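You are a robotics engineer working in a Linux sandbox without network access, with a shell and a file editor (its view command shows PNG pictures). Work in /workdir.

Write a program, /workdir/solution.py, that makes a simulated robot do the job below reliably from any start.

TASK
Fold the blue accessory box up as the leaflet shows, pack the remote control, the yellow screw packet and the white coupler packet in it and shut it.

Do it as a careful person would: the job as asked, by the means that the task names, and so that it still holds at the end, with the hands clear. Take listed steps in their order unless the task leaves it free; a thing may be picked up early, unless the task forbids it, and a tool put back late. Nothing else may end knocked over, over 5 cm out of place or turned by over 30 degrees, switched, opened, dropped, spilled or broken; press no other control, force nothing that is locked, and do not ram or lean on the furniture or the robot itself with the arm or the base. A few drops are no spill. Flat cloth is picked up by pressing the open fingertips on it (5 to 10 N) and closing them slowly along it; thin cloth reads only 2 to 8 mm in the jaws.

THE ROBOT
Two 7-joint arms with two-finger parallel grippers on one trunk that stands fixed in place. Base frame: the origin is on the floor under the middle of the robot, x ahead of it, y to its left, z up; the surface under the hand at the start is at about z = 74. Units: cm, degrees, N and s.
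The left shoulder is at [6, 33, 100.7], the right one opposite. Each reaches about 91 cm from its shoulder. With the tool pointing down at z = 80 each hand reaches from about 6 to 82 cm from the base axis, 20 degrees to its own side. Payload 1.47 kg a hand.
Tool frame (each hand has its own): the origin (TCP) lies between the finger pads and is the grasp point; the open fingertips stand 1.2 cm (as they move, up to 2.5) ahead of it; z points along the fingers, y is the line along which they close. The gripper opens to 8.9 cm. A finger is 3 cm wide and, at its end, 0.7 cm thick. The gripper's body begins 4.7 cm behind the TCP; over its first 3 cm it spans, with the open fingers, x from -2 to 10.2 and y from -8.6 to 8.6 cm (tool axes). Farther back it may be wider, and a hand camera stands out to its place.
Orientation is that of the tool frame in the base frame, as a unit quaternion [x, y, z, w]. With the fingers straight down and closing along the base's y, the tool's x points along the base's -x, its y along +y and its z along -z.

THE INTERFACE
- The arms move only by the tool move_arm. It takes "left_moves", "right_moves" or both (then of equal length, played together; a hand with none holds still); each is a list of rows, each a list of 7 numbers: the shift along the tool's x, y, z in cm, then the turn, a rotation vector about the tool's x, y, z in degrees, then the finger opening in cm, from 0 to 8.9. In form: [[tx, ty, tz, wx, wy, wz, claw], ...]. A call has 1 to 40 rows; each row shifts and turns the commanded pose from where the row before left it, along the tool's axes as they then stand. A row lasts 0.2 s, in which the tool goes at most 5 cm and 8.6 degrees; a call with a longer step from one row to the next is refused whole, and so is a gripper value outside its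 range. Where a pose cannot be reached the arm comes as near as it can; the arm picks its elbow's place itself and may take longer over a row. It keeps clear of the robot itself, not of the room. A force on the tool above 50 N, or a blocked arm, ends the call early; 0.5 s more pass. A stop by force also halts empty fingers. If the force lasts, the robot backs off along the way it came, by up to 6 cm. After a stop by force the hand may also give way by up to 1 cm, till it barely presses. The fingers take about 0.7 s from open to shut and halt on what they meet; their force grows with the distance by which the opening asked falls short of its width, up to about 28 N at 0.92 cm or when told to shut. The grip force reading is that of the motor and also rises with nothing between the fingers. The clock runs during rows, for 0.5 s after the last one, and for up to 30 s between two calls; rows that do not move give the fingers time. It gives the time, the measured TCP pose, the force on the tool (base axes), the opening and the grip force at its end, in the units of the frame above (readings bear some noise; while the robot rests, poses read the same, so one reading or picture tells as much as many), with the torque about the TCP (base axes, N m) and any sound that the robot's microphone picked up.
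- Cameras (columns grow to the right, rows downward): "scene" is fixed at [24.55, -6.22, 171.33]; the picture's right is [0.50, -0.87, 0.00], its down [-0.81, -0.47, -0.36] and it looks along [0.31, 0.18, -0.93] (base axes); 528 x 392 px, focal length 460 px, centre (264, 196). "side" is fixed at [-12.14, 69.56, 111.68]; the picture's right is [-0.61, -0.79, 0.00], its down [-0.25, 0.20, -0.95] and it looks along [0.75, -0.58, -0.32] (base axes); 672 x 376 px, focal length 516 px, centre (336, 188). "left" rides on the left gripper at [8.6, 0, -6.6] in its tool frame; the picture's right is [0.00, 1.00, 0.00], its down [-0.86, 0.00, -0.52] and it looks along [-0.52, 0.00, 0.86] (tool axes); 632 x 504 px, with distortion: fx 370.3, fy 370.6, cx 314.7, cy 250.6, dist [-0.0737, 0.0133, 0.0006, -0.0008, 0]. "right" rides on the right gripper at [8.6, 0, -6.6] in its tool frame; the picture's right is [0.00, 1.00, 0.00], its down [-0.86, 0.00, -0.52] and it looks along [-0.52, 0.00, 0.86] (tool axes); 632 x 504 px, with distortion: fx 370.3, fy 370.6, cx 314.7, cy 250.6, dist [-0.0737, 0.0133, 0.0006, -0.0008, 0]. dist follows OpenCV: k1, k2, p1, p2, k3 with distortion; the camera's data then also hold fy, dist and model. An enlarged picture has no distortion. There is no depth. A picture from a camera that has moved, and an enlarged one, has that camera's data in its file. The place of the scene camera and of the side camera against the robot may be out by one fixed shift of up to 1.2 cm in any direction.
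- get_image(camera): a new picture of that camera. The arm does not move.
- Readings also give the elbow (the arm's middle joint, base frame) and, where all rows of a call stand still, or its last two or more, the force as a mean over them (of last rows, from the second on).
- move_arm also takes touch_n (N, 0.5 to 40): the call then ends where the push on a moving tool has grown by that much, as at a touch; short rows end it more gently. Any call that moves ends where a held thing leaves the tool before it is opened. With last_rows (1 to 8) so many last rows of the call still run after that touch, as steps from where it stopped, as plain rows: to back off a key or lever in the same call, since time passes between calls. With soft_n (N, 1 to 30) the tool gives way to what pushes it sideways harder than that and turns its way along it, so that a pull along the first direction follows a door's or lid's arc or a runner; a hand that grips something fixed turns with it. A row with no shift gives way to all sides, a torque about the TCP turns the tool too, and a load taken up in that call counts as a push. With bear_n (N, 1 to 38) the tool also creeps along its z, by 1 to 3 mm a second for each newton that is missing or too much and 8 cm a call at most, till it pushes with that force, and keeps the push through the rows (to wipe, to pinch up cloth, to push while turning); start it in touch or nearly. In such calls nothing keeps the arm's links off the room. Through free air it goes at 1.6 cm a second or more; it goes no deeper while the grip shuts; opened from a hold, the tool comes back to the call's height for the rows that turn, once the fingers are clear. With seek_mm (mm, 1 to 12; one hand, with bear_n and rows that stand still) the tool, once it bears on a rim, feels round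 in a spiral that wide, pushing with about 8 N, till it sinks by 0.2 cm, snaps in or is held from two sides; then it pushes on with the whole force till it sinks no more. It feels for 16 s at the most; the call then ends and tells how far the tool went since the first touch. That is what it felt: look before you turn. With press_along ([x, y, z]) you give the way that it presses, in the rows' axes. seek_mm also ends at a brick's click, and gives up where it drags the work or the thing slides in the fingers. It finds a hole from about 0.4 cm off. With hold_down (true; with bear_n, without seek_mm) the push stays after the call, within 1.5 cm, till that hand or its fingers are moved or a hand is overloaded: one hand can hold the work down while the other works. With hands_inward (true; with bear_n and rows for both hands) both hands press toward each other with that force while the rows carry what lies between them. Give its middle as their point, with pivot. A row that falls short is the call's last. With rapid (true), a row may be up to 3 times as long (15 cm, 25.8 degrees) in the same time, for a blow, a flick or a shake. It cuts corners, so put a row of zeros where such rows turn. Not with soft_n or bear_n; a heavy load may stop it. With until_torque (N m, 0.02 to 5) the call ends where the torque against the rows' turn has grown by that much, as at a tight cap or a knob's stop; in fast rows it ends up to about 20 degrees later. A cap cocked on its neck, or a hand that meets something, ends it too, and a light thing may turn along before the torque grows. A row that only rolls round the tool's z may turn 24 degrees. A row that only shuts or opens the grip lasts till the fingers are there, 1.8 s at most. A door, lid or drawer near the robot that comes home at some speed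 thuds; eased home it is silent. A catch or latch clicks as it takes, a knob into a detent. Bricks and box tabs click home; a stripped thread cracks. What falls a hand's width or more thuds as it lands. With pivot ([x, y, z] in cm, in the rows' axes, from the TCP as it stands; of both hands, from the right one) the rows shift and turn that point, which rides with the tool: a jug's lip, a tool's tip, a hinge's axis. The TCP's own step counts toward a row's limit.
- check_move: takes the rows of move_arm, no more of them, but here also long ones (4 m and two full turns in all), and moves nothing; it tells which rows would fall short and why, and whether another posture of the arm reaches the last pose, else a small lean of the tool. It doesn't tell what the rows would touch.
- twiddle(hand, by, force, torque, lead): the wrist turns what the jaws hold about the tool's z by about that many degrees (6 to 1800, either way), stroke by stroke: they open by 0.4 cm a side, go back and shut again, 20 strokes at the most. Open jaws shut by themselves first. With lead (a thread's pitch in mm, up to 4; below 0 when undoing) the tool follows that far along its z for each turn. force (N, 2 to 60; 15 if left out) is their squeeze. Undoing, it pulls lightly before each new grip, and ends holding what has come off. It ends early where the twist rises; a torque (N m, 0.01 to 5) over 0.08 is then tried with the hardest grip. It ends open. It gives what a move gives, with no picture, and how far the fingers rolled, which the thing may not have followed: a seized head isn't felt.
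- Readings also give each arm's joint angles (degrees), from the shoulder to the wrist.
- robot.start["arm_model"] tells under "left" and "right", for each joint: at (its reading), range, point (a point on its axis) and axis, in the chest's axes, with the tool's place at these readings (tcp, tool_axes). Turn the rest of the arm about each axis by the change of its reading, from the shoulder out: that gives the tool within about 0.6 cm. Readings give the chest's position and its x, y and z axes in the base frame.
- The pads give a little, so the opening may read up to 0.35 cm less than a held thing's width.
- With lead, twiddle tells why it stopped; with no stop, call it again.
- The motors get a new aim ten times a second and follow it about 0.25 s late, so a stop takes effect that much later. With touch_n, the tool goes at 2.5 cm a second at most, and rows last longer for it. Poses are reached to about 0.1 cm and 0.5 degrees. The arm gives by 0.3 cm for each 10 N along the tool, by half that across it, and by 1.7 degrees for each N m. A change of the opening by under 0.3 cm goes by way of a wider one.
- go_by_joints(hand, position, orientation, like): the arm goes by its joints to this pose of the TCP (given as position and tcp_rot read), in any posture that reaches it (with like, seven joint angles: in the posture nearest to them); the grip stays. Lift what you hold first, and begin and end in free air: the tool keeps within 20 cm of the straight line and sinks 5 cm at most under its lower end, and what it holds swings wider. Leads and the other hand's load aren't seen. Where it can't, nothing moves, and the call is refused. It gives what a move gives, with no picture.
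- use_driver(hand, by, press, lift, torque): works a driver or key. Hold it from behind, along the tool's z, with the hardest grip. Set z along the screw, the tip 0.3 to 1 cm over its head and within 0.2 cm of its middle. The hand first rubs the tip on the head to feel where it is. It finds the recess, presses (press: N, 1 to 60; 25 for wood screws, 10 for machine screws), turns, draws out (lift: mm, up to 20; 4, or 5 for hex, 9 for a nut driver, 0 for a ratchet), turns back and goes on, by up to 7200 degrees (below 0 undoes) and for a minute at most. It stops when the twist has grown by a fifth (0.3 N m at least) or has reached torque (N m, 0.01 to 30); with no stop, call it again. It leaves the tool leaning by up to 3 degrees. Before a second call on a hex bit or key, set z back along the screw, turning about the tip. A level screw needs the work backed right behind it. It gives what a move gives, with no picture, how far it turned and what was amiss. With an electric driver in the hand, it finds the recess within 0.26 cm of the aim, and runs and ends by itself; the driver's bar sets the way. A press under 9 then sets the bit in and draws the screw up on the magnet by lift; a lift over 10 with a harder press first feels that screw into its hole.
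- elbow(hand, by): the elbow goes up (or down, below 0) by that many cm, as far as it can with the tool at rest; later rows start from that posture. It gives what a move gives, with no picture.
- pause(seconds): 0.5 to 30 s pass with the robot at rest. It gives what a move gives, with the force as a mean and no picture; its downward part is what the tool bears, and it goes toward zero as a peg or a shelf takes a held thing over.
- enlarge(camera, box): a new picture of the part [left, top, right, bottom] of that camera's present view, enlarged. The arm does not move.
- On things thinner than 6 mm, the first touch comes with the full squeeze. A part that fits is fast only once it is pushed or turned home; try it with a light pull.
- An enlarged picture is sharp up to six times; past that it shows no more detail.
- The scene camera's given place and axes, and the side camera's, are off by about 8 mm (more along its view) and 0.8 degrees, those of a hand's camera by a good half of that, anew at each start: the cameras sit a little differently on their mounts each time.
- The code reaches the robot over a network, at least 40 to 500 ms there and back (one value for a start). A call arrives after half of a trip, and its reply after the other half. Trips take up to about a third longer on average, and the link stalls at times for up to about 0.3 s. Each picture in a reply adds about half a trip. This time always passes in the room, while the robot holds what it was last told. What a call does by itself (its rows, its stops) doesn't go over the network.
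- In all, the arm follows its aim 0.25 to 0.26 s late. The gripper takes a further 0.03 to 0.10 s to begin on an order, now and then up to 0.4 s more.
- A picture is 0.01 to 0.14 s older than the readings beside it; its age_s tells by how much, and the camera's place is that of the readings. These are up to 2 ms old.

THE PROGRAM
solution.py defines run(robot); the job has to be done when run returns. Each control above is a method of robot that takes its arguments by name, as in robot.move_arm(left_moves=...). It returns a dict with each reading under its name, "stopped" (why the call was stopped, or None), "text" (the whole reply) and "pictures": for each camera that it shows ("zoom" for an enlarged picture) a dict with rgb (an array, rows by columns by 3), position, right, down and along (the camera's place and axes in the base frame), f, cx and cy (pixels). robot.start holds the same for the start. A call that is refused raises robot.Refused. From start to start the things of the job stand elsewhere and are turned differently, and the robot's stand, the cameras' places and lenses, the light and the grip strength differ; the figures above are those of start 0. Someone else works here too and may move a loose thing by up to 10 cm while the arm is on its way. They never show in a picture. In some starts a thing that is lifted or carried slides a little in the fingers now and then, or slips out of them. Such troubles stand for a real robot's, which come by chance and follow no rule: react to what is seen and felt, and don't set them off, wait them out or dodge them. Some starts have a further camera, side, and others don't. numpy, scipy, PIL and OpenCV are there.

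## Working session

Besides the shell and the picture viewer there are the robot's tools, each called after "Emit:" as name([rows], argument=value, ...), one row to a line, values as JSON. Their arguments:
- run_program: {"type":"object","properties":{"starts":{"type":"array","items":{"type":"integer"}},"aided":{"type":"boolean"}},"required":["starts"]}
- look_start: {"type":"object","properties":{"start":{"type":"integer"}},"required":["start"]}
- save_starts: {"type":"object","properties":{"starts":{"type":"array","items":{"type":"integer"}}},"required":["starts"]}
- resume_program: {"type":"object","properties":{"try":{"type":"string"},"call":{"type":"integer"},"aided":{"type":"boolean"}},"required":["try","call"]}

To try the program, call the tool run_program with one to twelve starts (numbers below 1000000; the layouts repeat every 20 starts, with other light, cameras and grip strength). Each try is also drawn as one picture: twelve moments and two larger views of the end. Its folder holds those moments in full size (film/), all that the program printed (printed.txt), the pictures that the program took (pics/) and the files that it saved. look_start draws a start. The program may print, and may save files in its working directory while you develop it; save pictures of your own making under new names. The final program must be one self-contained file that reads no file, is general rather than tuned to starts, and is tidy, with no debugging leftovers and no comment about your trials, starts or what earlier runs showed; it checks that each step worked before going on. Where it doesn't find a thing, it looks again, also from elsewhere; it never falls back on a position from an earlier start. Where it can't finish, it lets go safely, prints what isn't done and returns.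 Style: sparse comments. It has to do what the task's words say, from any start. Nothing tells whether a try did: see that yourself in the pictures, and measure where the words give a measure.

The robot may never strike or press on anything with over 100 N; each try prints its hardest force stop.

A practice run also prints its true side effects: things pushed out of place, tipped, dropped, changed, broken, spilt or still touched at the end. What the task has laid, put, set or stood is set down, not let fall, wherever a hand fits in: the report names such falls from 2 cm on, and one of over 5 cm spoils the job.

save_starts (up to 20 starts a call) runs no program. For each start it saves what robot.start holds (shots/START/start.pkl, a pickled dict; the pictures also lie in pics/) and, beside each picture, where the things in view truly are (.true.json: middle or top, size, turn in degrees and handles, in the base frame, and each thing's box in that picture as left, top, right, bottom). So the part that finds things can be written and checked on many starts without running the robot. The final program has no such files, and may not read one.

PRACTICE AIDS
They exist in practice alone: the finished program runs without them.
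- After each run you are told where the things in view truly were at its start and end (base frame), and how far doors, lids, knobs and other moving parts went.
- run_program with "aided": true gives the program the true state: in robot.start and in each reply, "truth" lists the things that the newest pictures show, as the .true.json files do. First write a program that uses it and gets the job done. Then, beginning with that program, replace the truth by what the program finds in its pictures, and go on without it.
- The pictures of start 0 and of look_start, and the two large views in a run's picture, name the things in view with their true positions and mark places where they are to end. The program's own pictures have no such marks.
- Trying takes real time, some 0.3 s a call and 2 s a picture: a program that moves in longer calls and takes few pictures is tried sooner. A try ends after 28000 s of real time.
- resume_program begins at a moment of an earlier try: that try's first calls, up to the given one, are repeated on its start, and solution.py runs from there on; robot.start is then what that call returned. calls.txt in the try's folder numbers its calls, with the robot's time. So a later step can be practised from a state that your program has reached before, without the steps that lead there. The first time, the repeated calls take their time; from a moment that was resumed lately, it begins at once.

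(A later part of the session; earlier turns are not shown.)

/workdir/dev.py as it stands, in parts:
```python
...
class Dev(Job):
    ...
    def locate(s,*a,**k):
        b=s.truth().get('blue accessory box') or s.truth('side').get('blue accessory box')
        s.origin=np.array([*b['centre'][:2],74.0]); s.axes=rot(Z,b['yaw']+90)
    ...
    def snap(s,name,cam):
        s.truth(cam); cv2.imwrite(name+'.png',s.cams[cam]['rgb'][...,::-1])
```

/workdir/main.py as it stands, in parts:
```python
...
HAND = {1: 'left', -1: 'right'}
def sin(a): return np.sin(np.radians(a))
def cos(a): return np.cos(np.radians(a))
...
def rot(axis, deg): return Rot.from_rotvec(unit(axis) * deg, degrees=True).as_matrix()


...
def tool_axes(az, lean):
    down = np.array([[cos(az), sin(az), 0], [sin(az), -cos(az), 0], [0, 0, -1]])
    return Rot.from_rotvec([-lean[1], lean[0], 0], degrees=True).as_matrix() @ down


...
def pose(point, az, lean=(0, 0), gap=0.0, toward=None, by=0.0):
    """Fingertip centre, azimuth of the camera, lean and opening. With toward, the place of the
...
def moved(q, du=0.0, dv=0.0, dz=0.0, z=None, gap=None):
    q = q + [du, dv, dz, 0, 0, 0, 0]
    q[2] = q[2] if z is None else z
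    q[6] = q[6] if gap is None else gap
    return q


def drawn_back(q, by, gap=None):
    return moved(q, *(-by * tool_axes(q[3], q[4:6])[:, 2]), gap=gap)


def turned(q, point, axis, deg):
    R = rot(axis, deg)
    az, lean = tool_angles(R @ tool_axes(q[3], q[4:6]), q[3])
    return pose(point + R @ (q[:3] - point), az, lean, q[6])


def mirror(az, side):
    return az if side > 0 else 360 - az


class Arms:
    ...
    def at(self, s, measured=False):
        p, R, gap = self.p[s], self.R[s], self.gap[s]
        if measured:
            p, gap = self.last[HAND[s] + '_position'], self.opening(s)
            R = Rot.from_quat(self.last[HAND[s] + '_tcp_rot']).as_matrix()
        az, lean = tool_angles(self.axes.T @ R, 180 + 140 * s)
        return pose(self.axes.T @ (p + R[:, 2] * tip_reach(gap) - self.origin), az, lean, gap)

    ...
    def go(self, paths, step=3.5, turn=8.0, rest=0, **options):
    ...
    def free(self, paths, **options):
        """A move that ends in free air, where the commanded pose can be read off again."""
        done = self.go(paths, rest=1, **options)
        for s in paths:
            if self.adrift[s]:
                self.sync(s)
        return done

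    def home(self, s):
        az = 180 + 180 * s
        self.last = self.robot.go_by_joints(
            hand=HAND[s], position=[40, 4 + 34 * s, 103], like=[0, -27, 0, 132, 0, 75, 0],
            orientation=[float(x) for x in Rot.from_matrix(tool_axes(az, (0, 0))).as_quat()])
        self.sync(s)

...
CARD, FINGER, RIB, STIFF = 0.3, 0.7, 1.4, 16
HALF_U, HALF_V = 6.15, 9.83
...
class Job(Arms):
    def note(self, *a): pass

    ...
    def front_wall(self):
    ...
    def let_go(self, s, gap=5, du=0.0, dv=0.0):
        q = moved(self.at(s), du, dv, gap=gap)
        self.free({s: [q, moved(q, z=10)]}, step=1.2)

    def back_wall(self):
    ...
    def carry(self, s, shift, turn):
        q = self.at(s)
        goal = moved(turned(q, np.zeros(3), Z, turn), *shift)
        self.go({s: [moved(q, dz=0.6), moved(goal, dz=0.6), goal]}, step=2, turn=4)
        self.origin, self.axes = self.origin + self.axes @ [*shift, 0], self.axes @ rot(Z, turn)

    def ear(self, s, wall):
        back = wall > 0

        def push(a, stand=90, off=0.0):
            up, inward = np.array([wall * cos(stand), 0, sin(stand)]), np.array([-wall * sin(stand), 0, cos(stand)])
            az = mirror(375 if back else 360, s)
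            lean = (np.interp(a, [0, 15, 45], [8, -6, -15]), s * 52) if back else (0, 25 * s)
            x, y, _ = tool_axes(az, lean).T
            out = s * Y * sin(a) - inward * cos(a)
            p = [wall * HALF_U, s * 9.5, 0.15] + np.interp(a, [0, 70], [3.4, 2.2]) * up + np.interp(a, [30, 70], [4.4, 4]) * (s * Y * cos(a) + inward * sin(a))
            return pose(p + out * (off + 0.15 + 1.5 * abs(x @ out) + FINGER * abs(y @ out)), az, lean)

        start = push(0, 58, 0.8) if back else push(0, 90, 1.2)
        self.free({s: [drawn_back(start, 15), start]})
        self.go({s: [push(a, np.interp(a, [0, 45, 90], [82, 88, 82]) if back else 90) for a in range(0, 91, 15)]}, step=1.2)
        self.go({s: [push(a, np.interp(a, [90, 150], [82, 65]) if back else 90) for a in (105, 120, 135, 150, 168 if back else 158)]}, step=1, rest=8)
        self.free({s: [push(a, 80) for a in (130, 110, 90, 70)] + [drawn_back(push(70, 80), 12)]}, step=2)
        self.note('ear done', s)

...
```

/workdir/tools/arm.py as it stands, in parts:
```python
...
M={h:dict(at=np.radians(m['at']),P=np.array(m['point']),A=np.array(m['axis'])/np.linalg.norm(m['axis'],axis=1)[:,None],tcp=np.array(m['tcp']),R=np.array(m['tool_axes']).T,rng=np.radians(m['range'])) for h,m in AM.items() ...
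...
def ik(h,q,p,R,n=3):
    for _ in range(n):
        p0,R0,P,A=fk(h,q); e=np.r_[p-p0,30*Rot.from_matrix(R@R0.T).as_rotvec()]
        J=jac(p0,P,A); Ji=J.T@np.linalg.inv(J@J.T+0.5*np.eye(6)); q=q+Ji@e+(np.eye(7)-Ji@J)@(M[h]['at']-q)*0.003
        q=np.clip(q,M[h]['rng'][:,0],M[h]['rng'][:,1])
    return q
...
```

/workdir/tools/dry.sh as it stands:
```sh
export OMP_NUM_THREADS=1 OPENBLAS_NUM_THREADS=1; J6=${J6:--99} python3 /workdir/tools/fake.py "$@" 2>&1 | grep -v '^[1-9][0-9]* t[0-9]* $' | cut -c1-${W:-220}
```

Emit:
resume_program(try="035_start0", call=120, aided=true)

```text
start 0: the program ran to its end; ended at 245 s after 14 calls; force stops 0; side effects: wash basket cream was pushed out of place; accessory box right inner is still touched; picture: runs/036_start0/film.png
truly, at the start (base frame, cm): blue accessory box middle [38.7, 15.6, 74.1], turned -89.0 degrees; remote control middle [59.8, -2.4, 75.8], turned -82.0 degrees; blue accessory box inside top [39.1, 15.6, 74.3], turned -89.0 degrees; yellow screw packet middle [60.9, -9.7, 75.8], turned -82.0 degrees; white coupler packet middle [62.0, -17.1, 75.8], turned -82.0 degrees; blue accessory box left outer wall middle [38.4, 29.1, 74.1], turned to 0.0 degrees (shut 90.0, open 0.0); blue accessory box back wall middle [48.5, 15.8, 74.1], turned to -0.0 degrees (shut 90.0, open 0.0); blue accessory box left back ear middle [48.1, 28.1, 74.1], turned to 0.0 degrees (shut 90.0, open 0.0); blue accessory box left wall top middle [38.3, 33.1, 74.1], turned to 0.0 degrees (shut 90.0, open 0.0); blue accessory box front wall middle [28.9, 15.4, 74.1], turned to 0.0 degrees (shut 90.0, open 0.0); blue accessory box left front ear middle [28.7, 27.7, 74.1], turned to -0.0 degrees (shut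 90.0, open 0.0); blue accessory box left inner wall middle [38.2, 37.0, 74.1], turned to 0.0 degrees (shut 90.0, open 0.0); blue accessory box lid middle [58.1, 16.0, 74.1], turned to -0.0 degrees (shut 90.0, open 0.0); blue accessory box right inner wall middle [39.1, -5.8, 74.1], turned to 0.0 degrees (shut 90.0, open 0.0); blue accessory box left lid wing middle [57.9, 27.5, 74.1], turned to 0.0 degrees (shut 90.0, open 0.0); red t-shirt middle [37.0, -37.0, 77.3]
truly, at the end (base frame, cm): blue accessory box middle [46.0, 30.7, 74.1], turned -96.0 degrees; remote control middle [59.9, -2.5, 75.8], turned -82.0 degrees; blue accessory box inside top [46.4, 30.7, 74.3], turned -96.0 degrees; yellow screw packet middle [60.9, -9.9, 75.8], turned -82.0 degrees; white coupler packet middle [62.0, -17.3, 75.8], turned -82.0 degrees; blue accessory box right front ear middle [40.7, 21.5, 78.2], turned to 85.4 degrees (shut 90.0, open 0.0); blue accessory box right inner wall middle [44.2, 14.3, 78.4], turned to 7.4 degrees (shut 90.0, open 0.0); blue accessory box right wall top middle [44.2, 13.7, 74.5], turned to 92.7 degrees (shut 90.0, open 0.0); blue accessory box right outer wall middle [44.6, 17.3, 74.1], turned to -0.1 degrees (shut 90.0, open 0.0); blue accessory box right back ear middle [49.8, 20.5, 78.4], turned to 84.6 degrees (shut 90.0, open 0.0); blue accessory box front wall middle [39.1, 31.4, 77.7], turned to 77.0 degrees (shut 90.0, open 0.0); blue accessory box back wall middle [53.4, 29.9, 77.6], turned to 68.9 degrees (shut 90.0, open 0.0); blue accessory box right lid wing middle [55.7, 18.2, 86.6], turned to 0.9 degrees (shut 90.0, open 0.0); blue accessory box left front ear middle [42.8, 40.9, 78.2], turned to 84.0 degrees (shut 90.0, open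 0.0); blue accessory box lid middle [56.9, 29.5, 86.5], turned to -0.4 degrees (shut 90.0, open 0.0); blue accessory box left back ear middle [51.8, 39.8, 78.4], turned to 85.9 degrees (shut 90.0, open 0.0)
truly, parts that move: blue accessory box left outer wall turns from 90 (shut) to 0 (open) degrees: 0 at the start, 0 to 0.1 on the way, -0 at the end; blue accessory box back wall turns from 90 (shut) to 0 (open) degrees: -0 at the start, -0 to 92.2 on the way, 68.9 at the end; blue accessory box left back ear turns from 90 (shut) to 0 (open) degrees: 0 at the start, 0 to 86.4 on the way, 85.9 at the end; blue accessory box left wall top turns from 90 (shut) to 0 (open) degrees: 0 at the start, 0 to 1 on the way, 0.8 at the end; blue accessory box front wall turns from 90 (shut) to 0 (open) degrees: 0 at the start, 0 to 87.6 on the way, 77 at the end; blue accessory box left front ear turns from 90 (shut) to 0 (open) degrees: -0 at the start, -0 to 85 on the way, 84 at the end; blue accessory box left inner wall turns from 90 (shut) to 0 (open) degrees: 0 at the start, 0 to 1 on the way, 1 at the end; blue accessory box lid turns from 90 (shut) to 0 (open) degrees: -0 at the start, -0.5 to -0 on the way, -0.4 at the end
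[121] start: r[ -0.09 -19.27   3.88] F[-0.4 -0.6  1.9] g0.0 bw=71 riw=9 row=17 fw=77 rwt=77 lbe=86 rbe=86 lfe=84 rfe=86 box[0.  0.  0.2] y0 t0
23.1
[128] low: r[-0.14 -8.43  1.14] F[ 0.5 -1.4  1.3] g3.3 bw=69 riw=7 row=2 fw=77 rwt=108 lbe=86 rbe=85 lfe=84 rfe=85 box[-0.8 11.2  0.2] y3 t0
[131] squeezed: r[-0.07 -9.27  1.81] F[ 0.5  0.8 10.6] g0.0 bw=69 riw=7 fw=77 rwt=93 lbe=86 rbe=85 lfe=84 rfe=85 box[-0.8 11.2  0.1] y3 t0
19.8
```

```bash
cd /workdir
cat > /tmp/j7.py <<'E'
import sys; sys.path[:0]=['/workdir','/workdir/tools']
from main import *; from arm import *
import arm
for h in M: M[h]['rng'][6]=[-9,9]
for o,yaw in(((44,12),-8),((44,12),0),((42,14),0),((48,14),0)):
  A=rot(Z,yaw); O=np.array([*o,74.])
  for s in(1,-1):
    h=HAND[s]; q=np.radians([0,-27,0,132,0,75,0]); q=ik(h,q,np.array([40,4+34*s,103.]),tool_axes(180+180*s,(0,0)),30)
    a=pose([-3,s*25,25],mirror(360,s)); out=[]
    for b in [pose([0,s*9.5,3],180),pose([0,s*11,8],180,(0,s*15)),pose([0,s*14,9],180,(0,s*30)),pose([0,s*22,10],180,(0,s*45))]:
        for t in np.linspace(0,1,25):
            c=a+(b-a)*t; R=A@tool_axes(c[3],c[4:6]); q=ik(h,q,O+A@c[:3]-R[:,2]*2.4,R,3)
        a=b; out.append(np.degrees(q[[3,4,5,6]]).round().astype(int))
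    print(o,yaw,h[0],*out)
E
python3 /tmp/j7.py
```

```text
(44, 12) -8 l [ 141    4   32 -175] [ 140   23   42 -198] [ 135   39   56 -220] [ 121   49   82 -240]
(44, 12) -8 r [ 119  -11   40 -120] [ 132   16   29 -145] [ 141   56   25 -185] [ 151   76   40 -219]
(44, 12) 0 l [ 144    4   31 -166] [ 145   20   38 -188] [ 143   38   49 -213] [ 132   51   77 -238]
(44, 12) 0 r [ 116  -11   40 -129] [ 128   16   32 -155] [ 135   50   32 -191] [ 141   67   49 -220]
(42, 14) 0 l [ 149    1   30 -166] [ 150   13   38 -185] [ 147   28   46 -208] [ 133   52   81 -243]
(42, 14) 0 r [ 116  -12   41 -125] [ 129   14   31 -151] [ 137   52   29 -188] [ 144   70   46 -219]
(48, 14) 0 l [ 137    5   33 -171] [ 137   24   42 -194] [ 134   42   54 -217] [ 122   51   79 -237]
(48, 14) 0 r [ 105  -17   46 -127] [ 118    7   35 -150] [ 127   41   31 -184] [ 133   65   47 -217]
```

```bash
cd /workdir
python3 - <<'E'
s=open('main.py').read()
s=s[:s.index("    def ear(self")]
s+='''    def ear(self, s, wall, stands):
        """Pushes an ear in past square. stands: the wall's angle at first, halfway and at the end."""
        back = wall > 0

        def push(a, stand=None, off=0.0):
            stand = stand or np.interp(a, [0, 45, 90, 150], [stands[1] - 5 * back, stands[1], stands[1] - 5 * back, stands[2]])
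            up, inward = np.array([wall * cos(stand), 0, sin(stand)]), np.array([-wall * sin(stand), 0, cos(stand)])
            az = mirror(375 if back else 360, s)
            lean = (np.interp(a, [0, 15, 45], [8, -6, -15]), s * 52) if back else (-12 * (a > 40), 25 * s)
            x, y, _ = tool_axes(az, lean).T
            out = s * Y * sin(a) - inward * cos(a)
            p = [wall * HALF_U, s * 9.5, 0.15] + np.interp(a, [0, 70], [3.4, 2.2]) * up
            p += np.interp(a, [30, 70], [4.4, 4]) * (s * Y * cos(a) + inward * sin(a))
            return pose(p + out * (off + 0.15 + 1.5 * abs(x @ out) + FINGER * abs(y @ out)), az, lean)

        start = push(0, stands[0], 1.0)
        self.free({s: [drawn_back(start, 15), start]})
        self.go({s: [push(a) for a in (*range(0, 151, 15), 162)]}, step=1.2, rest=8)
        self.note('ear over', s)
        self.free({s: [push(a) for a in (130, 110, 90, 70)] + [drawn_back(push(70), 12)]}, step=2)

    def nudge_back(self, s):
        def behind(a, v):
            return pose([HALF_U, s * v, 0.15] + 12.5 * (X * cos(a) + Z * sin(a)) + 1.7 * (X * sin(a) - Z * cos(a)), mirror(360, s), (8, s * 50))
        self.free({s: [behind(60, 21), behind(48, 21), behind(48, 11.5)]})
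        self.go({s: [behind(a, 11.5) for a in (60, 70, 80, 88, 94)]}, step=1.5, rest=6)
        self.note('nudged', s)
        self.free({s: [behind(80, 11.5), behind(62, 11.5), behind(62, 22)]})
        self.note('nudged', s)

    def pinch_ears(self, s):
        grip = pose([0.3, s * 9.6, 2.3], 180, (6, 0))
        self.free({s: [moved(grip, z=14, gap=3.5), moved(grip, gap=3.5)]})
        self.go({s: grip}, rest=4)
        self.note('ears pinched', s)
        path = [turned(grip, np.array([HALF_U, 0, 0.15]), -Y, a) for a in (4, 8, 12, 17)]
        path = [np.array([*q[:4], 6 - 2 * i, 0, 0]) for i, q in enumerate(path)]
        self.go({s: path}, step=0.3, rest=2)
        self.note('ears down')
        return path[-1]

    def side(self, s, grip, edge):
        """Raises the side wall, rolls its inner half over the ears and squeezes the tabs home."""
        roll, pivot = 15, np.array([0, -s * edge, 0])
        crease = np.array([0, s * HALF_V, 0.15])

        def finger(w, z, lean, gap=0.0, out=0.0, u=-2.0, forward=25):
            q = pose([u, s * (HALF_V + w), z + 1.5 * sin(forward)], mirror(360, s), (-forward, 0), gap, -s * Y, gap / 2 + out)
            return turned(q, np.array([0, s * (HALF_V + w), z]), -s * X, lean)

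        def hook(r, a, lean, out=0.0):
            tip = pivot + rot(s * X, r) @ (crease - pivot) + (15.2 + out) * (s * Y * cos(a) + Z * sin(a))
            return finger(s * tip[1] - HALF_V - 3.2 * sin(lean), tip[2] - 3.2 * cos(lean), lean, 0, RIB, forward=25 * (1 - r / roll))

        def holder(r):
            return turned(grip, pivot, s * X, r)
        self.free({-s: [holder(roll / 2), holder(roll)], s: moved(hook(roll, 6, 50, 5), z=20)})
        self.free({s: [hook(roll, 6, 50, 4), hook(roll, 6, 50)]})
        plan = [(roll, 24, 50), (11, 33, 48), (7, 43, 44), (3, 53, 38), (0, 62, 32)]
        self.go({-s: [holder(r) for r, _, _ in plan], s: [hook(*p) for p in plan]}, step=1.5)
        self.note('side 60')
        self.go({s: [finger(2.5, 12, 30, 0, FINGER), finger(0, 12.6, 30, 2, FINGER), finger(-2.6, 11.7, 30, 5, FINGER),
                     finger(-4, 9.8, 26, 7, FINGER / 2), finger(-4.2, 8, 20, 7)]}, step=0.6)
        self.note('roll 90', s)
        self.go({s: [finger(-4.3, 6.8, 14, 5.6, u=-1), finger(-4.2, 5.2, 6, 4.6, u=-0.3)]}, step=0.3)
        self.note('roll 120', s)
        for z, gap in ((3.6, 3.5), (2.2, 2.9), (1.7, 1)):
            grip = finger(0.15 - gap, z, 0, gap, u=-0.3)
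            self.go({s: grip}, step=0.25, rest=3)
            self.note('squeezed', s)
        grip = moved(grip, gap=0)
        self.go({s: grip}, rest=4)
        self.note('shut', s)
        return grip
'''
open('main.py','w').write(s)
E
cat > solution.py <<'E'
import sys,os; sys.path.insert(0,'/workdir')
from dev import *
def run(robot):
    j=Dev(robot,49); j.shots={'ears pinched':[('right',(0,-9.5,4),5)]}
    if os.environ.get('FAKE'): j.home(1); j.home(-1); j.locate(); j.front_wall(); j.back_wall()
    j.locate(); j.gap[1]=0; j.carry(1,(5,-3),-6); j.home(-1)
    j.ear(-1,-1,(90,90,90)); j.ear(-1,1,(58,88,65)); j.nudge_back(-1); j.home(-1)
    j.go({1:turned(j.at(1), np.array([-HALF_U, 0, 0.15]), Y, -2.5)}); j.more=['side']
    grip=j.pinch_ears(-1); j.let_go(1); j.note('free',-1); j.home(1)
    j.ear(1,-1,(88,88,88)); j.ear(1,1,(88,92,88)); j.home(1)
    j.side(1,grip,17.3); j.snap('l','left')
E
sh tools/dry.sh 0
```

```text
0 t196 
```

```bash
cd /workdir; cat main.py; echo ------; cat solution.py; echo ------; cat dev.py
```

```text
import numpy as np
from scipy.spatial.transform import Rotation as Rot

X, Y, Z = np.eye(3)
HAND = {1: 'left', -1: 'right'}


def sin(a): return np.sin(np.radians(a))
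def cos(a): return np.cos(np.radians(a))
def unit(a): return np.asarray(a, float) / np.linalg.norm(a)
def rot(axis, deg): return Rot.from_rotvec(unit(axis) * deg, degrees=True).as_matrix()


def tip_reach(gap):
    a = np.linspace(0, 0.85, 50)
    gaps = 2 * (0.8997 + 3.5465 * np.cos(a) - 4.2039 * np.sin(a))
    return float(np.interp(-gap, -gaps, 1.2 + 3.5465 * np.sin(a) + 4.2039 * (np.cos(a) - 1)))


def tool_axes(az, lean):
    down = np.array([[cos(az), sin(az), 0], [sin(az), -cos(az), 0], [0, 0, -1]])
    return Rot.from_rotvec([-lean[1], lean[0], 0], degrees=True).as_matrix() @ down


def tool_angles(R, mid):
    up = -R[:, 2]
    lean = up[:2] / max(np.hypot(*up[:2]), 1e-9) * np.degrees(np.arctan2(np.hypot(*up[:2]), up[2]))
    x = Rot.from_rotvec([lean[1], -lean[0], 0], degrees=True).apply(R[:, 0])
    return (np.degrees(np.arctan2(x[1], x[0])) - mid + 180) % 360 + mid - 180, lean


def pose(point, az, lean=(0, 0), gap=0.0, toward=None, by=0.0):
    """Fingertip centre, azimuth of the camera, lean and opening. With toward, the place of the
    fingertips that lies by that much along the closing line goes to the point."""
    p = np.array(point, float)
    if toward is not None:
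        y = tool_axes(az, lean)[:, 1]
        p -= y * by * np.sign(y @ toward)
    return np.array([*p, az, *lean, gap], float)


def moved(q, du=0.0, dv=0.0, dz=0.0, z=None, gap=None):
    q = q + [du, dv, dz, 0, 0, 0, 0]
    q[2] = q[2] if z is None else z
    q[6] = q[6] if gap is None else gap
    return q


def drawn_back(q, by, gap=None):
    return moved(q, *(-by * tool_axes(q[3], q[4:6])[:, 2]), gap=gap)


def turned(q, point, axis, deg):
    R = rot(axis, deg)
    az, lean = tool_angles(R @ tool_axes(q[3], q[4:6]), q[3])
    return pose(point + R @ (q[:3] - point), az, lean, q[6])


def mirror(az, side):
    return az if side > 0 else 360 - az


class Arms:
    def __init__(self, robot):
        self.robot, self.last = robot, robot.start
        self.origin, self.axes = np.array([0, 0, 74.0]), np.eye(3)
        self.p, self.R, self.gap, self.adrift = {}, {}, {}, {}
        for s in HAND:
            self.sync(s)
            gap = self.opening(s)
            self.gap[s] = min(gap, 8.9) if gap > 0.1 else 0.0

    def sync(self, s):
        self.p[s] = np.array(self.last[HAND[s] + '_position'], float)
        self.R[s] = Rot.from_quat(self.last[HAND[s] + '_tcp_rot']).as_matrix()
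        self.adrift[s] = False

    def opening(self, s):
        return self.last[HAND[s] + '_finger_gap']

    def force(self, s):
        return self.axes.T @ self.last.get(HAND[s] + '_mean force', self.last[HAND[s] + '_ft_force'])

    def at(self, s, measured=False):
        p, R, gap = self.p[s], self.R[s], self.gap[s]
        if measured:
            p, gap = self.last[HAND[s] + '_position'], self.opening(s)
            R = Rot.from_quat(self.last[HAND[s] + '_tcp_rot']).as_matrix()
        az, lean = tool_angles(self.axes.T @ R, 180 + 140 * s)
        return pose(self.axes.T @ (p + R[:, 2] * tip_reach(gap) - self.origin), az, lean, gap)

    def tcp(self, q):
        R = self.axes @ tool_axes(q[3], q[4:6])
        return self.origin + self.axes @ q[:3] - R[:, 2] * tip_reach(q[6]), R

    def go(self, paths, step=3.5, turn=8.0, rest=0, **options):
        paths = {s: np.vstack([self.at(s), *np.atleast_2d(path)]) for s, path in paths.items()}
        track = {s: [] for s in paths}
        for i in range(1, max(map(len, paths.values()))):
            legs = {s: (path[min(i - 1, len(path) - 1)], path[min(i, len(path) - 1)]) for s, path in paths.items()}
            n = 1
            for a, b in legs.values():
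                n = max(n, np.linalg.norm((b - a)[:3]) / step, (abs(b[3] - a[3]) + np.linalg.norm((b - a)[4:6])) / turn)
            n = int(np.ceil(n - 1e-6))
            for s, (a, b) in legs.items():
                for k in range(1, n + 1):
                    q = a + (b - a) * k / n
                    if abs(b[6] - a[6]) < 0.31 * n:
                        q[6] = a[6] + np.clip(b[6] - a[6], -0.31 * k, 0.31 * k)
                    track[s].append(q)
        for s in track:
            track[s] += track[s][-1:] * rest
        for first in range(0, len(next(iter(track.values()))), 40):
            moves = {HAND[s] + '_moves': [self.row(s, q) for q in t[first:first + 40]] for s, t in track.items()}
            self.last = self.robot.move_arm(**moves, **options)
            failed = self.last['stopped'] or 'out of reach' in self.last['text']
            if failed or 'bear_n' in options:
                for s in track:
                    self.sync(s)
                    self.adrift[s] = True
            if failed:
                return False
        return True

    def row(self, s, q):
        p, R = self.tcp(q)
        row = [*(self.R[s].T @ (p - self.p[s])), *Rot.from_matrix(self.R[s].T @ R).as_rotvec(degrees=True), q[6]]
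        self.p[s], self.R[s], self.gap[s] = p, R, q[6]
        return [round(float(x), 5) for x in row]

    def free(self, paths, **options):
        """A move that ends in free air, where the commanded pose can be read off again."""
        done = self.go(paths, rest=1, **options)
        for s in paths:
            if self.adrift[s]:
                self.sync(s)
        return done

    def home(self, s):
        az = 180 + 180 * s
        self.last = self.robot.go_by_joints(
            hand=HAND[s], position=[40, 4 + 34 * s, 103], like=[0, -27, 0, 132, 0, 75, 0],
            orientation=[float(x) for x in Rot.from_matrix(tool_axes(az, (0, 0))).as_quat()])
        self.sync(s)

    def bear(self, s, force, along, path=None, rows=6, **options):
        along = self.R[s].T @ self.axes @ unit(along)
        return self.go({s: self.at(s) if path is None else path}, rest=rows, bear_n=force,
                       press_along=[float(x) for x in along], **options)


CARD, FINGER, RIB, STIFF = 0.3, 0.7, 1.4, 16
HALF_U, HALF_V = 6.15, 9.83
FRONT_H, BACK_H, LID, FLAP, SIDE_H, RIM, INNER = 7.25, 7.3, 11.95, 6.6, 7.31, 0.66, 7.05


PAR = {}


class Job(Arms):
    def note(self, *a): pass

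    def hold_down(self, s, u, v, az, gap, lean=(0, 0), force=26, brace=(0, 0)):
        q = pose([u, v, 0.8 + 1.3 * sin(np.hypot(*lean))], az, lean, gap)
        self.free({s: [moved(q, z=max(10, self.at(s)[2])), moved(q, z=3.5), q]})
        self.bear(s, force, -Z, rows=7, hold_down=True)
        slack = np.clip((self.force(s)[:2] + brace) / STIFF, -1.2, 1.2)
        self.bear(s, force, -Z, moved(self.at(s), *slack), rows=2, step=0.25, hold_down=True)
        self.note('held', s, False)

    def lift_off(self, s, z=12):
        goal = moved(self.at(s), z=z)
        self.free({s: goal}) or self.free({s: goal})

    def pry(self, s, edge, inward, radius, az, lean, force, top):
        """Bends a flat panel up by the friction of the shut fingers on its edge, and lets it spring back."""
        def corner(a, deep, z=0.0):
            p = np.array([*edge, z]) + radius * inward + (radius - deep) * (sin(a) * Z - cos(a) * inward)
            return pose(p + 1.1 * sin(np.hypot(*lean)) * Z, az, lean, 0, inward, FINGER)

        start = corner(0, -0.7, 0.45)
        self.free({s: [moved(start, z=max(8, self.at(s)[2])), moved(start, z=3), start]})
        self.bear(s, 4, -Z, rows=8)
        z, deep = self.at(s)[2] + 0.03 - corner(0, 0)[2], 0.1
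        for _ in range(4):
            deep += 0.3
            self.go({s: corner(0, deep, z)}, step=0.3, rest=2)
            push = -self.force(s) @ inward - 0.4 * self.force(s)[2]
            self.note('edge', s, False)
            if push > 2.5:
                break
        deep += (force - push) / STIFF
        path, a = [corner(0, deep, z + 0.1)], 0
        while a < top:
            a += np.degrees(np.interp(radius * sin(a), [0, 1, 2], [0.25, 0.4, 0.6]) / radius)
            path.append(corner(a, deep, z + 0.1))
        self.go({s: path})
        self.note('pried', s)
        self.free({s: [corner(0.8 * top, deep), corner(0.6 * top, -0.3), corner(0.4 * top, -1.5)]}, step=1)
        self.note('sprung', s)

    def front_wall(self):
        v, side = -7, -15
        self.free({-1: pose([-15, v, 12], 90, (0, side)), 1: pose([3.5, v + 4, 14], 360, gap=8)})
        self.hold_down(1, 4.0, v + 4, 360, 8, brace=(-6, 0))
        hinge = np.array([-HALF_U, v, 0.15])
        self.pry(-1, (-HALF_U - FRONT_H, v), X, FRONT_H, 90, (0, side), 12, 50)

        def under(a, out=0.0):
            q = pose(hinge + rot(Y, a) @ [-FRONT_H - out, 0, -0.15], 90, (-10, side), 0, X, RIB)
            return drawn_back(q, np.interp(a, [20, 60], [-1.5, -2]))

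        def push(a, r=5.5):
            return pose(hinge + rot(Y, a) @ [-r, 0, -0.15], 90, (-12, side), 0, X, FINGER)
        self.go({-1: [under(20, 1), under(20), under(33, -0.2), under(48, -0.3), under(62, -0.3)]}, step=0.7)
        self.note('front 60', -1)
        self.go({-1: [push(a) for a in (80, 92, 105, 118)]}, step=1, rest=2)
        self.note('front over', -1)
        self.free({-1: [push(a) for a in (105, 90, 70, 55)] + [moved(push(55), du=-1, dv=-4, z=14)]})
        self.lift_off(1)

    def pinch_front(self, s, v, side=0):
        q = pose([-HALF_U, v, 3.4], 180 + 90 * s, (0, side))
        wide = moved(q, du=-1.8, gap=7.5)
        self.free({s: [moved(wide, z=max(12, self.at(s)[2])), moved(wide, z=10), wide]})
        self.go({s: [moved(q, du=-0.4, gap=2.5), q]}, step=0.5, rest=3)
        return q

    def let_go(self, s, gap=5, du=0.0, dv=0.0):
        q = moved(self.at(s), du, dv, gap=gap)
        self.free({s: [q, moved(q, z=10)]}, step=1.2)

    def back_wall(self):
        self.free({-1: [moved(self.at(-1), z=15), pose([-4, -22, 16], 60, (0, -15)), pose([10, -18, 15], 0, (0, -15))]})
        grip = self.pinch_front(1, 3, 20)
        self.note('pinched', 1)
        front, back = np.array([-HALF_U, 0, 0.15]), np.array([HALF_U, 0, 0.15])

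        def swung(a):
            q = turned(grip, front, Y, np.interp(a, [70, 135], [0, 18]))
            return moved(q, *(back + rot(Y, a) @ (front - back) - front))
        self.hold_down(-1, 12, -5, 0, 0, (0, -15), 20)
        self.go({1: [swung(a) for a in range(10, 51, 10)]}, step=1.2)
        self.note('back 50')
        self.go({1: [swung(a) for a in (60, 70, 80, 88)]}, step=1.2)
        self.note('back 88')
        self.bear(1, 9, -Z, rows=5)
        self.note('pressed', 1, False)
        sag = self.at(1) - swung(88)
        self.free({-1: [moved(self.at(-1), z=4), moved(self.at(-1), du=3, dv=-10, z=15), pose([12, -32, 18], 0, (0, -15))]})
        self.bear(1, 9, -Z, [swung(a) + sag for a in (96, 104, 112)], rows=0, step=0.8)
        self.note('back 112', 1)
        self.go({1: [swung(a) for a in (120, 128, 136)]}, step=0.8, rest=20)
        self.note('back over', 1)
        self.free({1: [swung(a) for a in range(120, -1, -10)]}, step=2)
        self.note('back done', 1)
        self.go({1: [turned(grip, front, Y, a) for a in (15, 30, 45)]}, turn=5, rest=15)
        self.note('front over', 1)
        self.go({1: [turned(grip, front, Y, a) for a in (30, 15, 0)]})
        self.note('front done', 1)

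    def carry(self, s, shift, turn):
        q = self.at(s)
        goal = moved(turned(q, np.zeros(3), Z, turn), *shift)
        self.go({s: [moved(q, dz=0.6), moved(goal, dz=0.6), goal]}, step=2, turn=4)
        self.origin, self.axes = self.origin + self.axes @ [*shift, 0], self.axes @ rot(Z, turn)

    def ear(self, s, wall, stands):
        """Pushes an ear in past square. stands: the wall's angle at first, halfway and at the end."""
        back = wall > 0

        def push(a, stand=None, off=0.0):
            stand = stand or np.interp(a, [0, 45, 90, 150], [stands[1] - 5 * back, stands[1], stands[1] - 5 * back, stands[2]])
            up, inward = np.array([wall * cos(stand), 0, sin(stand)]), np.array([-wall * sin(stand), 0, cos(stand)])
            az = mirror(375 if back else 360, s)
            lean = (np.interp(a, [0, 15, 45], [8, -6, -15]), s * 52) if back else (-12 * (a > 40), 25 * s)
            x, y, _ = tool_axes(az, lean).T
            out = s * Y * sin(a) - inward * cos(a)
            p = [wall * HALF_U, s * 9.5, 0.15] + np.interp(a, [0, 70], [3.4, 2.2]) * up
            p += np.interp(a, [30, 70], [4.4, 4]) * (s * Y * cos(a) + inward * sin(a))
            return pose(p + out * (off + 0.15 + 1.5 * abs(x @ out) + FINGER * abs(y @ out)), az, lean)

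        start = push(0, stands[0], 1.0)
        self.free({s: [drawn_back(start, 15), start]})
        self.go({s: [push(a) for a in (*range(0, 151, 15), 162)]}, step=1.2, rest=8)
        self.note('ear over', s)
        self.free({s: [push(a) for a in (130, 110, 90, 70)] + [drawn_back(push(70), 12)]}, step=2)

    def nudge_back(self, s):
        def behind(a, v):
            return pose([HALF_U, s * v, 0.15] + 12.5 * (X * cos(a) + Z * sin(a)) + 1.7 * (X * sin(a) - Z * cos(a)), mirror(360, s), (8, s * 50))
        self.free({s: [behind(60, 21), behind(48, 21), behind(48, 11.5)]})
        self.go({s: [behind(a, 11.5) for a in (60, 70, 80, 88, 94)]}, step=1.5, rest=6)
        self.note('nudged', s)
        self.free({s: [behind(80, 11.5), behind(62, 11.5), behind(62, 22)]})
        self.note('nudged', s)

    def pinch_ears(self, s):
        grip = pose([0.3, s * 9.6, 2.3], 180, (6, 0))
        self.free({s: [moved(grip, z=14, gap=3.5), moved(grip, gap=3.5)]})
        self.go({s: grip}, rest=4)
        self.note('ears pinched', s)
        path = [turned(grip, np.array([HALF_U, 0, 0.15]), -Y, a) for a in (4, 8, 12, 17)]
        path = [np.array([*q[:4], 6 - 2 * i, 0, 0]) for i, q in enumerate(path)]
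        self.go({s: path}, step=0.3, rest=2)
        self.note('ears down')
        return path[-1]

    def side(self, s, grip, edge):
        """Raises the side wall, rolls its inner half over the ears and squeezes the tabs home."""
        roll, pivot = 15, np.array([0, -s * edge, 0])
        crease = np.array([0, s * HALF_V, 0.15])

        def finger(w, z, lean, gap=0.0, out=0.0, u=-2.0, forward=25):
            q = pose([u, s * (HALF_V + w), z + 1.5 * sin(forward)], mirror(360, s), (-forward, 0), gap, -s * Y, gap / 2 + out)
            return turned(q, np.array([0, s * (HALF_V + w), z]), -s * X, lean)

        def hook(r, a, lean, out=0.0):
            tip = pivot + rot(s * X, r) @ (crease - pivot) + (15.2 + out) * (s * Y * cos(a) + Z * sin(a))
            return finger(s * tip[1] - HALF_V - 3.2 * sin(lean), tip[2] - 3.2 * cos(lean), lean, 0, RIB, forward=25 * (1 - r / roll))

        def holder(r):
            return turned(grip, pivot, s * X, r)
        self.free({-s: [holder(roll / 2), holder(roll)], s: moved(hook(roll, 6, 50, 5), z=20)})
        self.free({s: [hook(roll, 6, 50, 4), hook(roll, 6, 50)]})
        plan = [(roll, 24, 50), (11, 33, 48), (7, 43, 44), (3, 53, 38), (0, 62, 32)]
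        self.go({-s: [holder(r) for r, _, _ in plan], s: [hook(*p) for p in plan]}, step=1.5)
        self.note('side 60')
        self.go({s: [finger(2.5, 12, 30, 0, FINGER), finger(0, 12.6, 30, 2, FINGER), finger(-2.6, 11.7, 30, 5, FINGER),
                     finger(-4, 9.8, 26, 7, FINGER / 2), finger(-4.2, 8, 20, 7)]}, step=0.6)
        self.note('roll 90', s)
        self.go({s: [finger(-4.3, 6.8, 14, 5.6, u=-1), finger(-4.2, 5.2, 6, 4.6, u=-0.3)]}, step=0.3)
        self.note('roll 120', s)
        for z, gap in ((3.6, 3.5), (2.2, 2.9), (1.7, 1)):
            grip = finger(0.15 - gap, z, 0, gap, u=-0.3)
            self.go({s: grip}, step=0.25, rest=3)
            self.note('squeezed', s)
        grip = moved(grip, gap=0)
        self.go({s: grip}, rest=4)
        self.note('shut', s)
        return grip
------
import sys,os; sys.path.insert(0,'/workdir')
from dev import *
def run(robot):
    j=Dev(robot,49); j.shots={'ears pinched':[('right',(0,-9.5,4),5)]}
    if os.environ.get('FAKE'): j.home(1); j.home(-1); j.locate(); j.front_wall(); j.back_wall()
    j.locate(); j.gap[1]=0; j.carry(1,(5,-3),-6); j.home(-1)
    j.ear(-1,-1,(90,90,90)); j.ear(-1,1,(58,88,65)); j.nudge_back(-1); j.home(-1)
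    j.go({1:turned(j.at(1), np.array([-HALF_U, 0, 0.15]), Y, -2.5)}); j.more=['side']
    grip=j.pinch_ears(-1); j.let_go(1); j.note('free',-1); j.home(1)
    j.ear(1,-1,(88,88,88)); j.ear(1,1,(88,92,88)); j.home(1)
    j.side(1,grip,17.3); j.snap('l','left')
------
import sys, cv2, pickle; sys.path.insert(0,'/workdir')
from main import *
import main
np.set_printoptions(precision=2, suppress=True, linewidth=200)
def project(c,P):
    d=np.asarray(P,float)-c['position']; z=d@c['along']; return np.array([c['cx']+c['f']*(d@c['right'])/z,c['cy']+c['f']*(d@c['down'])/z])
class Spy:
    def __init__(s,r): s.r=r; s.start=r.start; s.n=0; s.log=[('start',{},{a:b for a,b in r.start.items() if a not in('pictures','truth')})]; s.Refused=r.Refused
    def __getattr__(s,k):
        f=getattr(s.r,k)
        def g(**kw):
            s.n+=1; o=f(**kw)
            if k!='get_image' and k!='enlarge': s.log.append((k,kw,{a:b for a,b in o.items() if a not in('pictures','truth')})); pickle.dump(s.log,open('log.pkl','wb'))
            if k in('move_arm','go_by_joints','elbow'):
                e=[l for l in o['text'].split('\n') if not l.startswith(('stops so far','t:','left_','right_','chest','left joints','right joints'))]
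                if e: print('   >>',s.n,' '.join(e).replace('out of reach, approached as far as the arm can','short').replace('; the commanded pose is now the measured one','').replace('the arm would','')[:170])
            return o
        return g
def key(n): return ''.join(w[0] for w in n[19:].split())
class Dev(Job):
    cams={}; shots={}; more=[]
    def __init__(s,robot,n0=0):
        r=Spy(robot); r.n=n0; super().__init__(r); s.adrift={1:n0>0,-1:n0>0}
    def truth(s,cam='scene'):
        r=s.robot.get_image(camera=cam); s.cams[cam]=r['pictures'][cam]; s.tr={t['name']:t for t in r.get('truth') or []}; return s.tr
    def locate(s,*a,**k):
        b=s.truth().get('blue accessory box') or s.truth('side').get('blue accessory box')
        s.origin=np.array([*b['centre'][:2],74.0]); s.axes=rot(Z,b['yaw']+90)
    def ang(s,cam='scene'):
        T=dict(s.truth(cam))
        for c in s.more: T={**s.truth(c),**T}
        T=dict(sorted(T.items(),key=lambda x:x[0][19:][::-1])); o=' '.join(f"{key(n)}={t['now']:.0f}" for n,t in T.items() if 'now' in t and abs(t['now'])>1.5)
        b=T.get('blue accessory box')
        if b: o+=f" box{(s.axes.T@(b['centre']-s.origin)).round(1)} y{b['yaw']+90-np.degrees(np.arctan2(s.axes[1,0],s.axes[0,0])):.0f} t{b['tilt']}"
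        return o
    def note(s,tag,h=None,look=True):
        o=f'[{s.robot.n}] {tag}:'
        for k in ([h] if h else HAND): o+=f' {HAND[k][0]}{s.at(k,True)[:3]} F{s.force(k).round(1)} g{s.opening(k):.1f}'
        print(o, s.ang() if look else '')
        if look and tag in s.shots:
            for cam,P,r in s.shots[tag]: s.zoom(f'z{s.robot.n:03d}_{cam}',cam,P,r)
    def zoom(s,name,cam,P=(0,0,5),r=14):
        if cam not in s.cams: s.truth(cam)
        c=s.cams[cam]; P=s.origin+s.axes@np.array(P,float); q=project(c,P); k=c['f']*r/np.linalg.norm(P-c['position']); H,W=c['rgb'].shape[:2]
        z=s.robot.enlarge(camera=cam,box=[int(x) for x in(max(0,q[0]-k*W/H),max(0,q[1]-k),min(W,q[0]+k*W/H),min(H,q[1]+k))])
        cv2.imwrite(name+'.png',z['pictures']['zoom']['rgb'][...,::-1])
    def snap(s,name,cam):
        s.truth(cam); cv2.imwrite(name+'.png',s.cams[cam]['rgb'][...,::-1])
```

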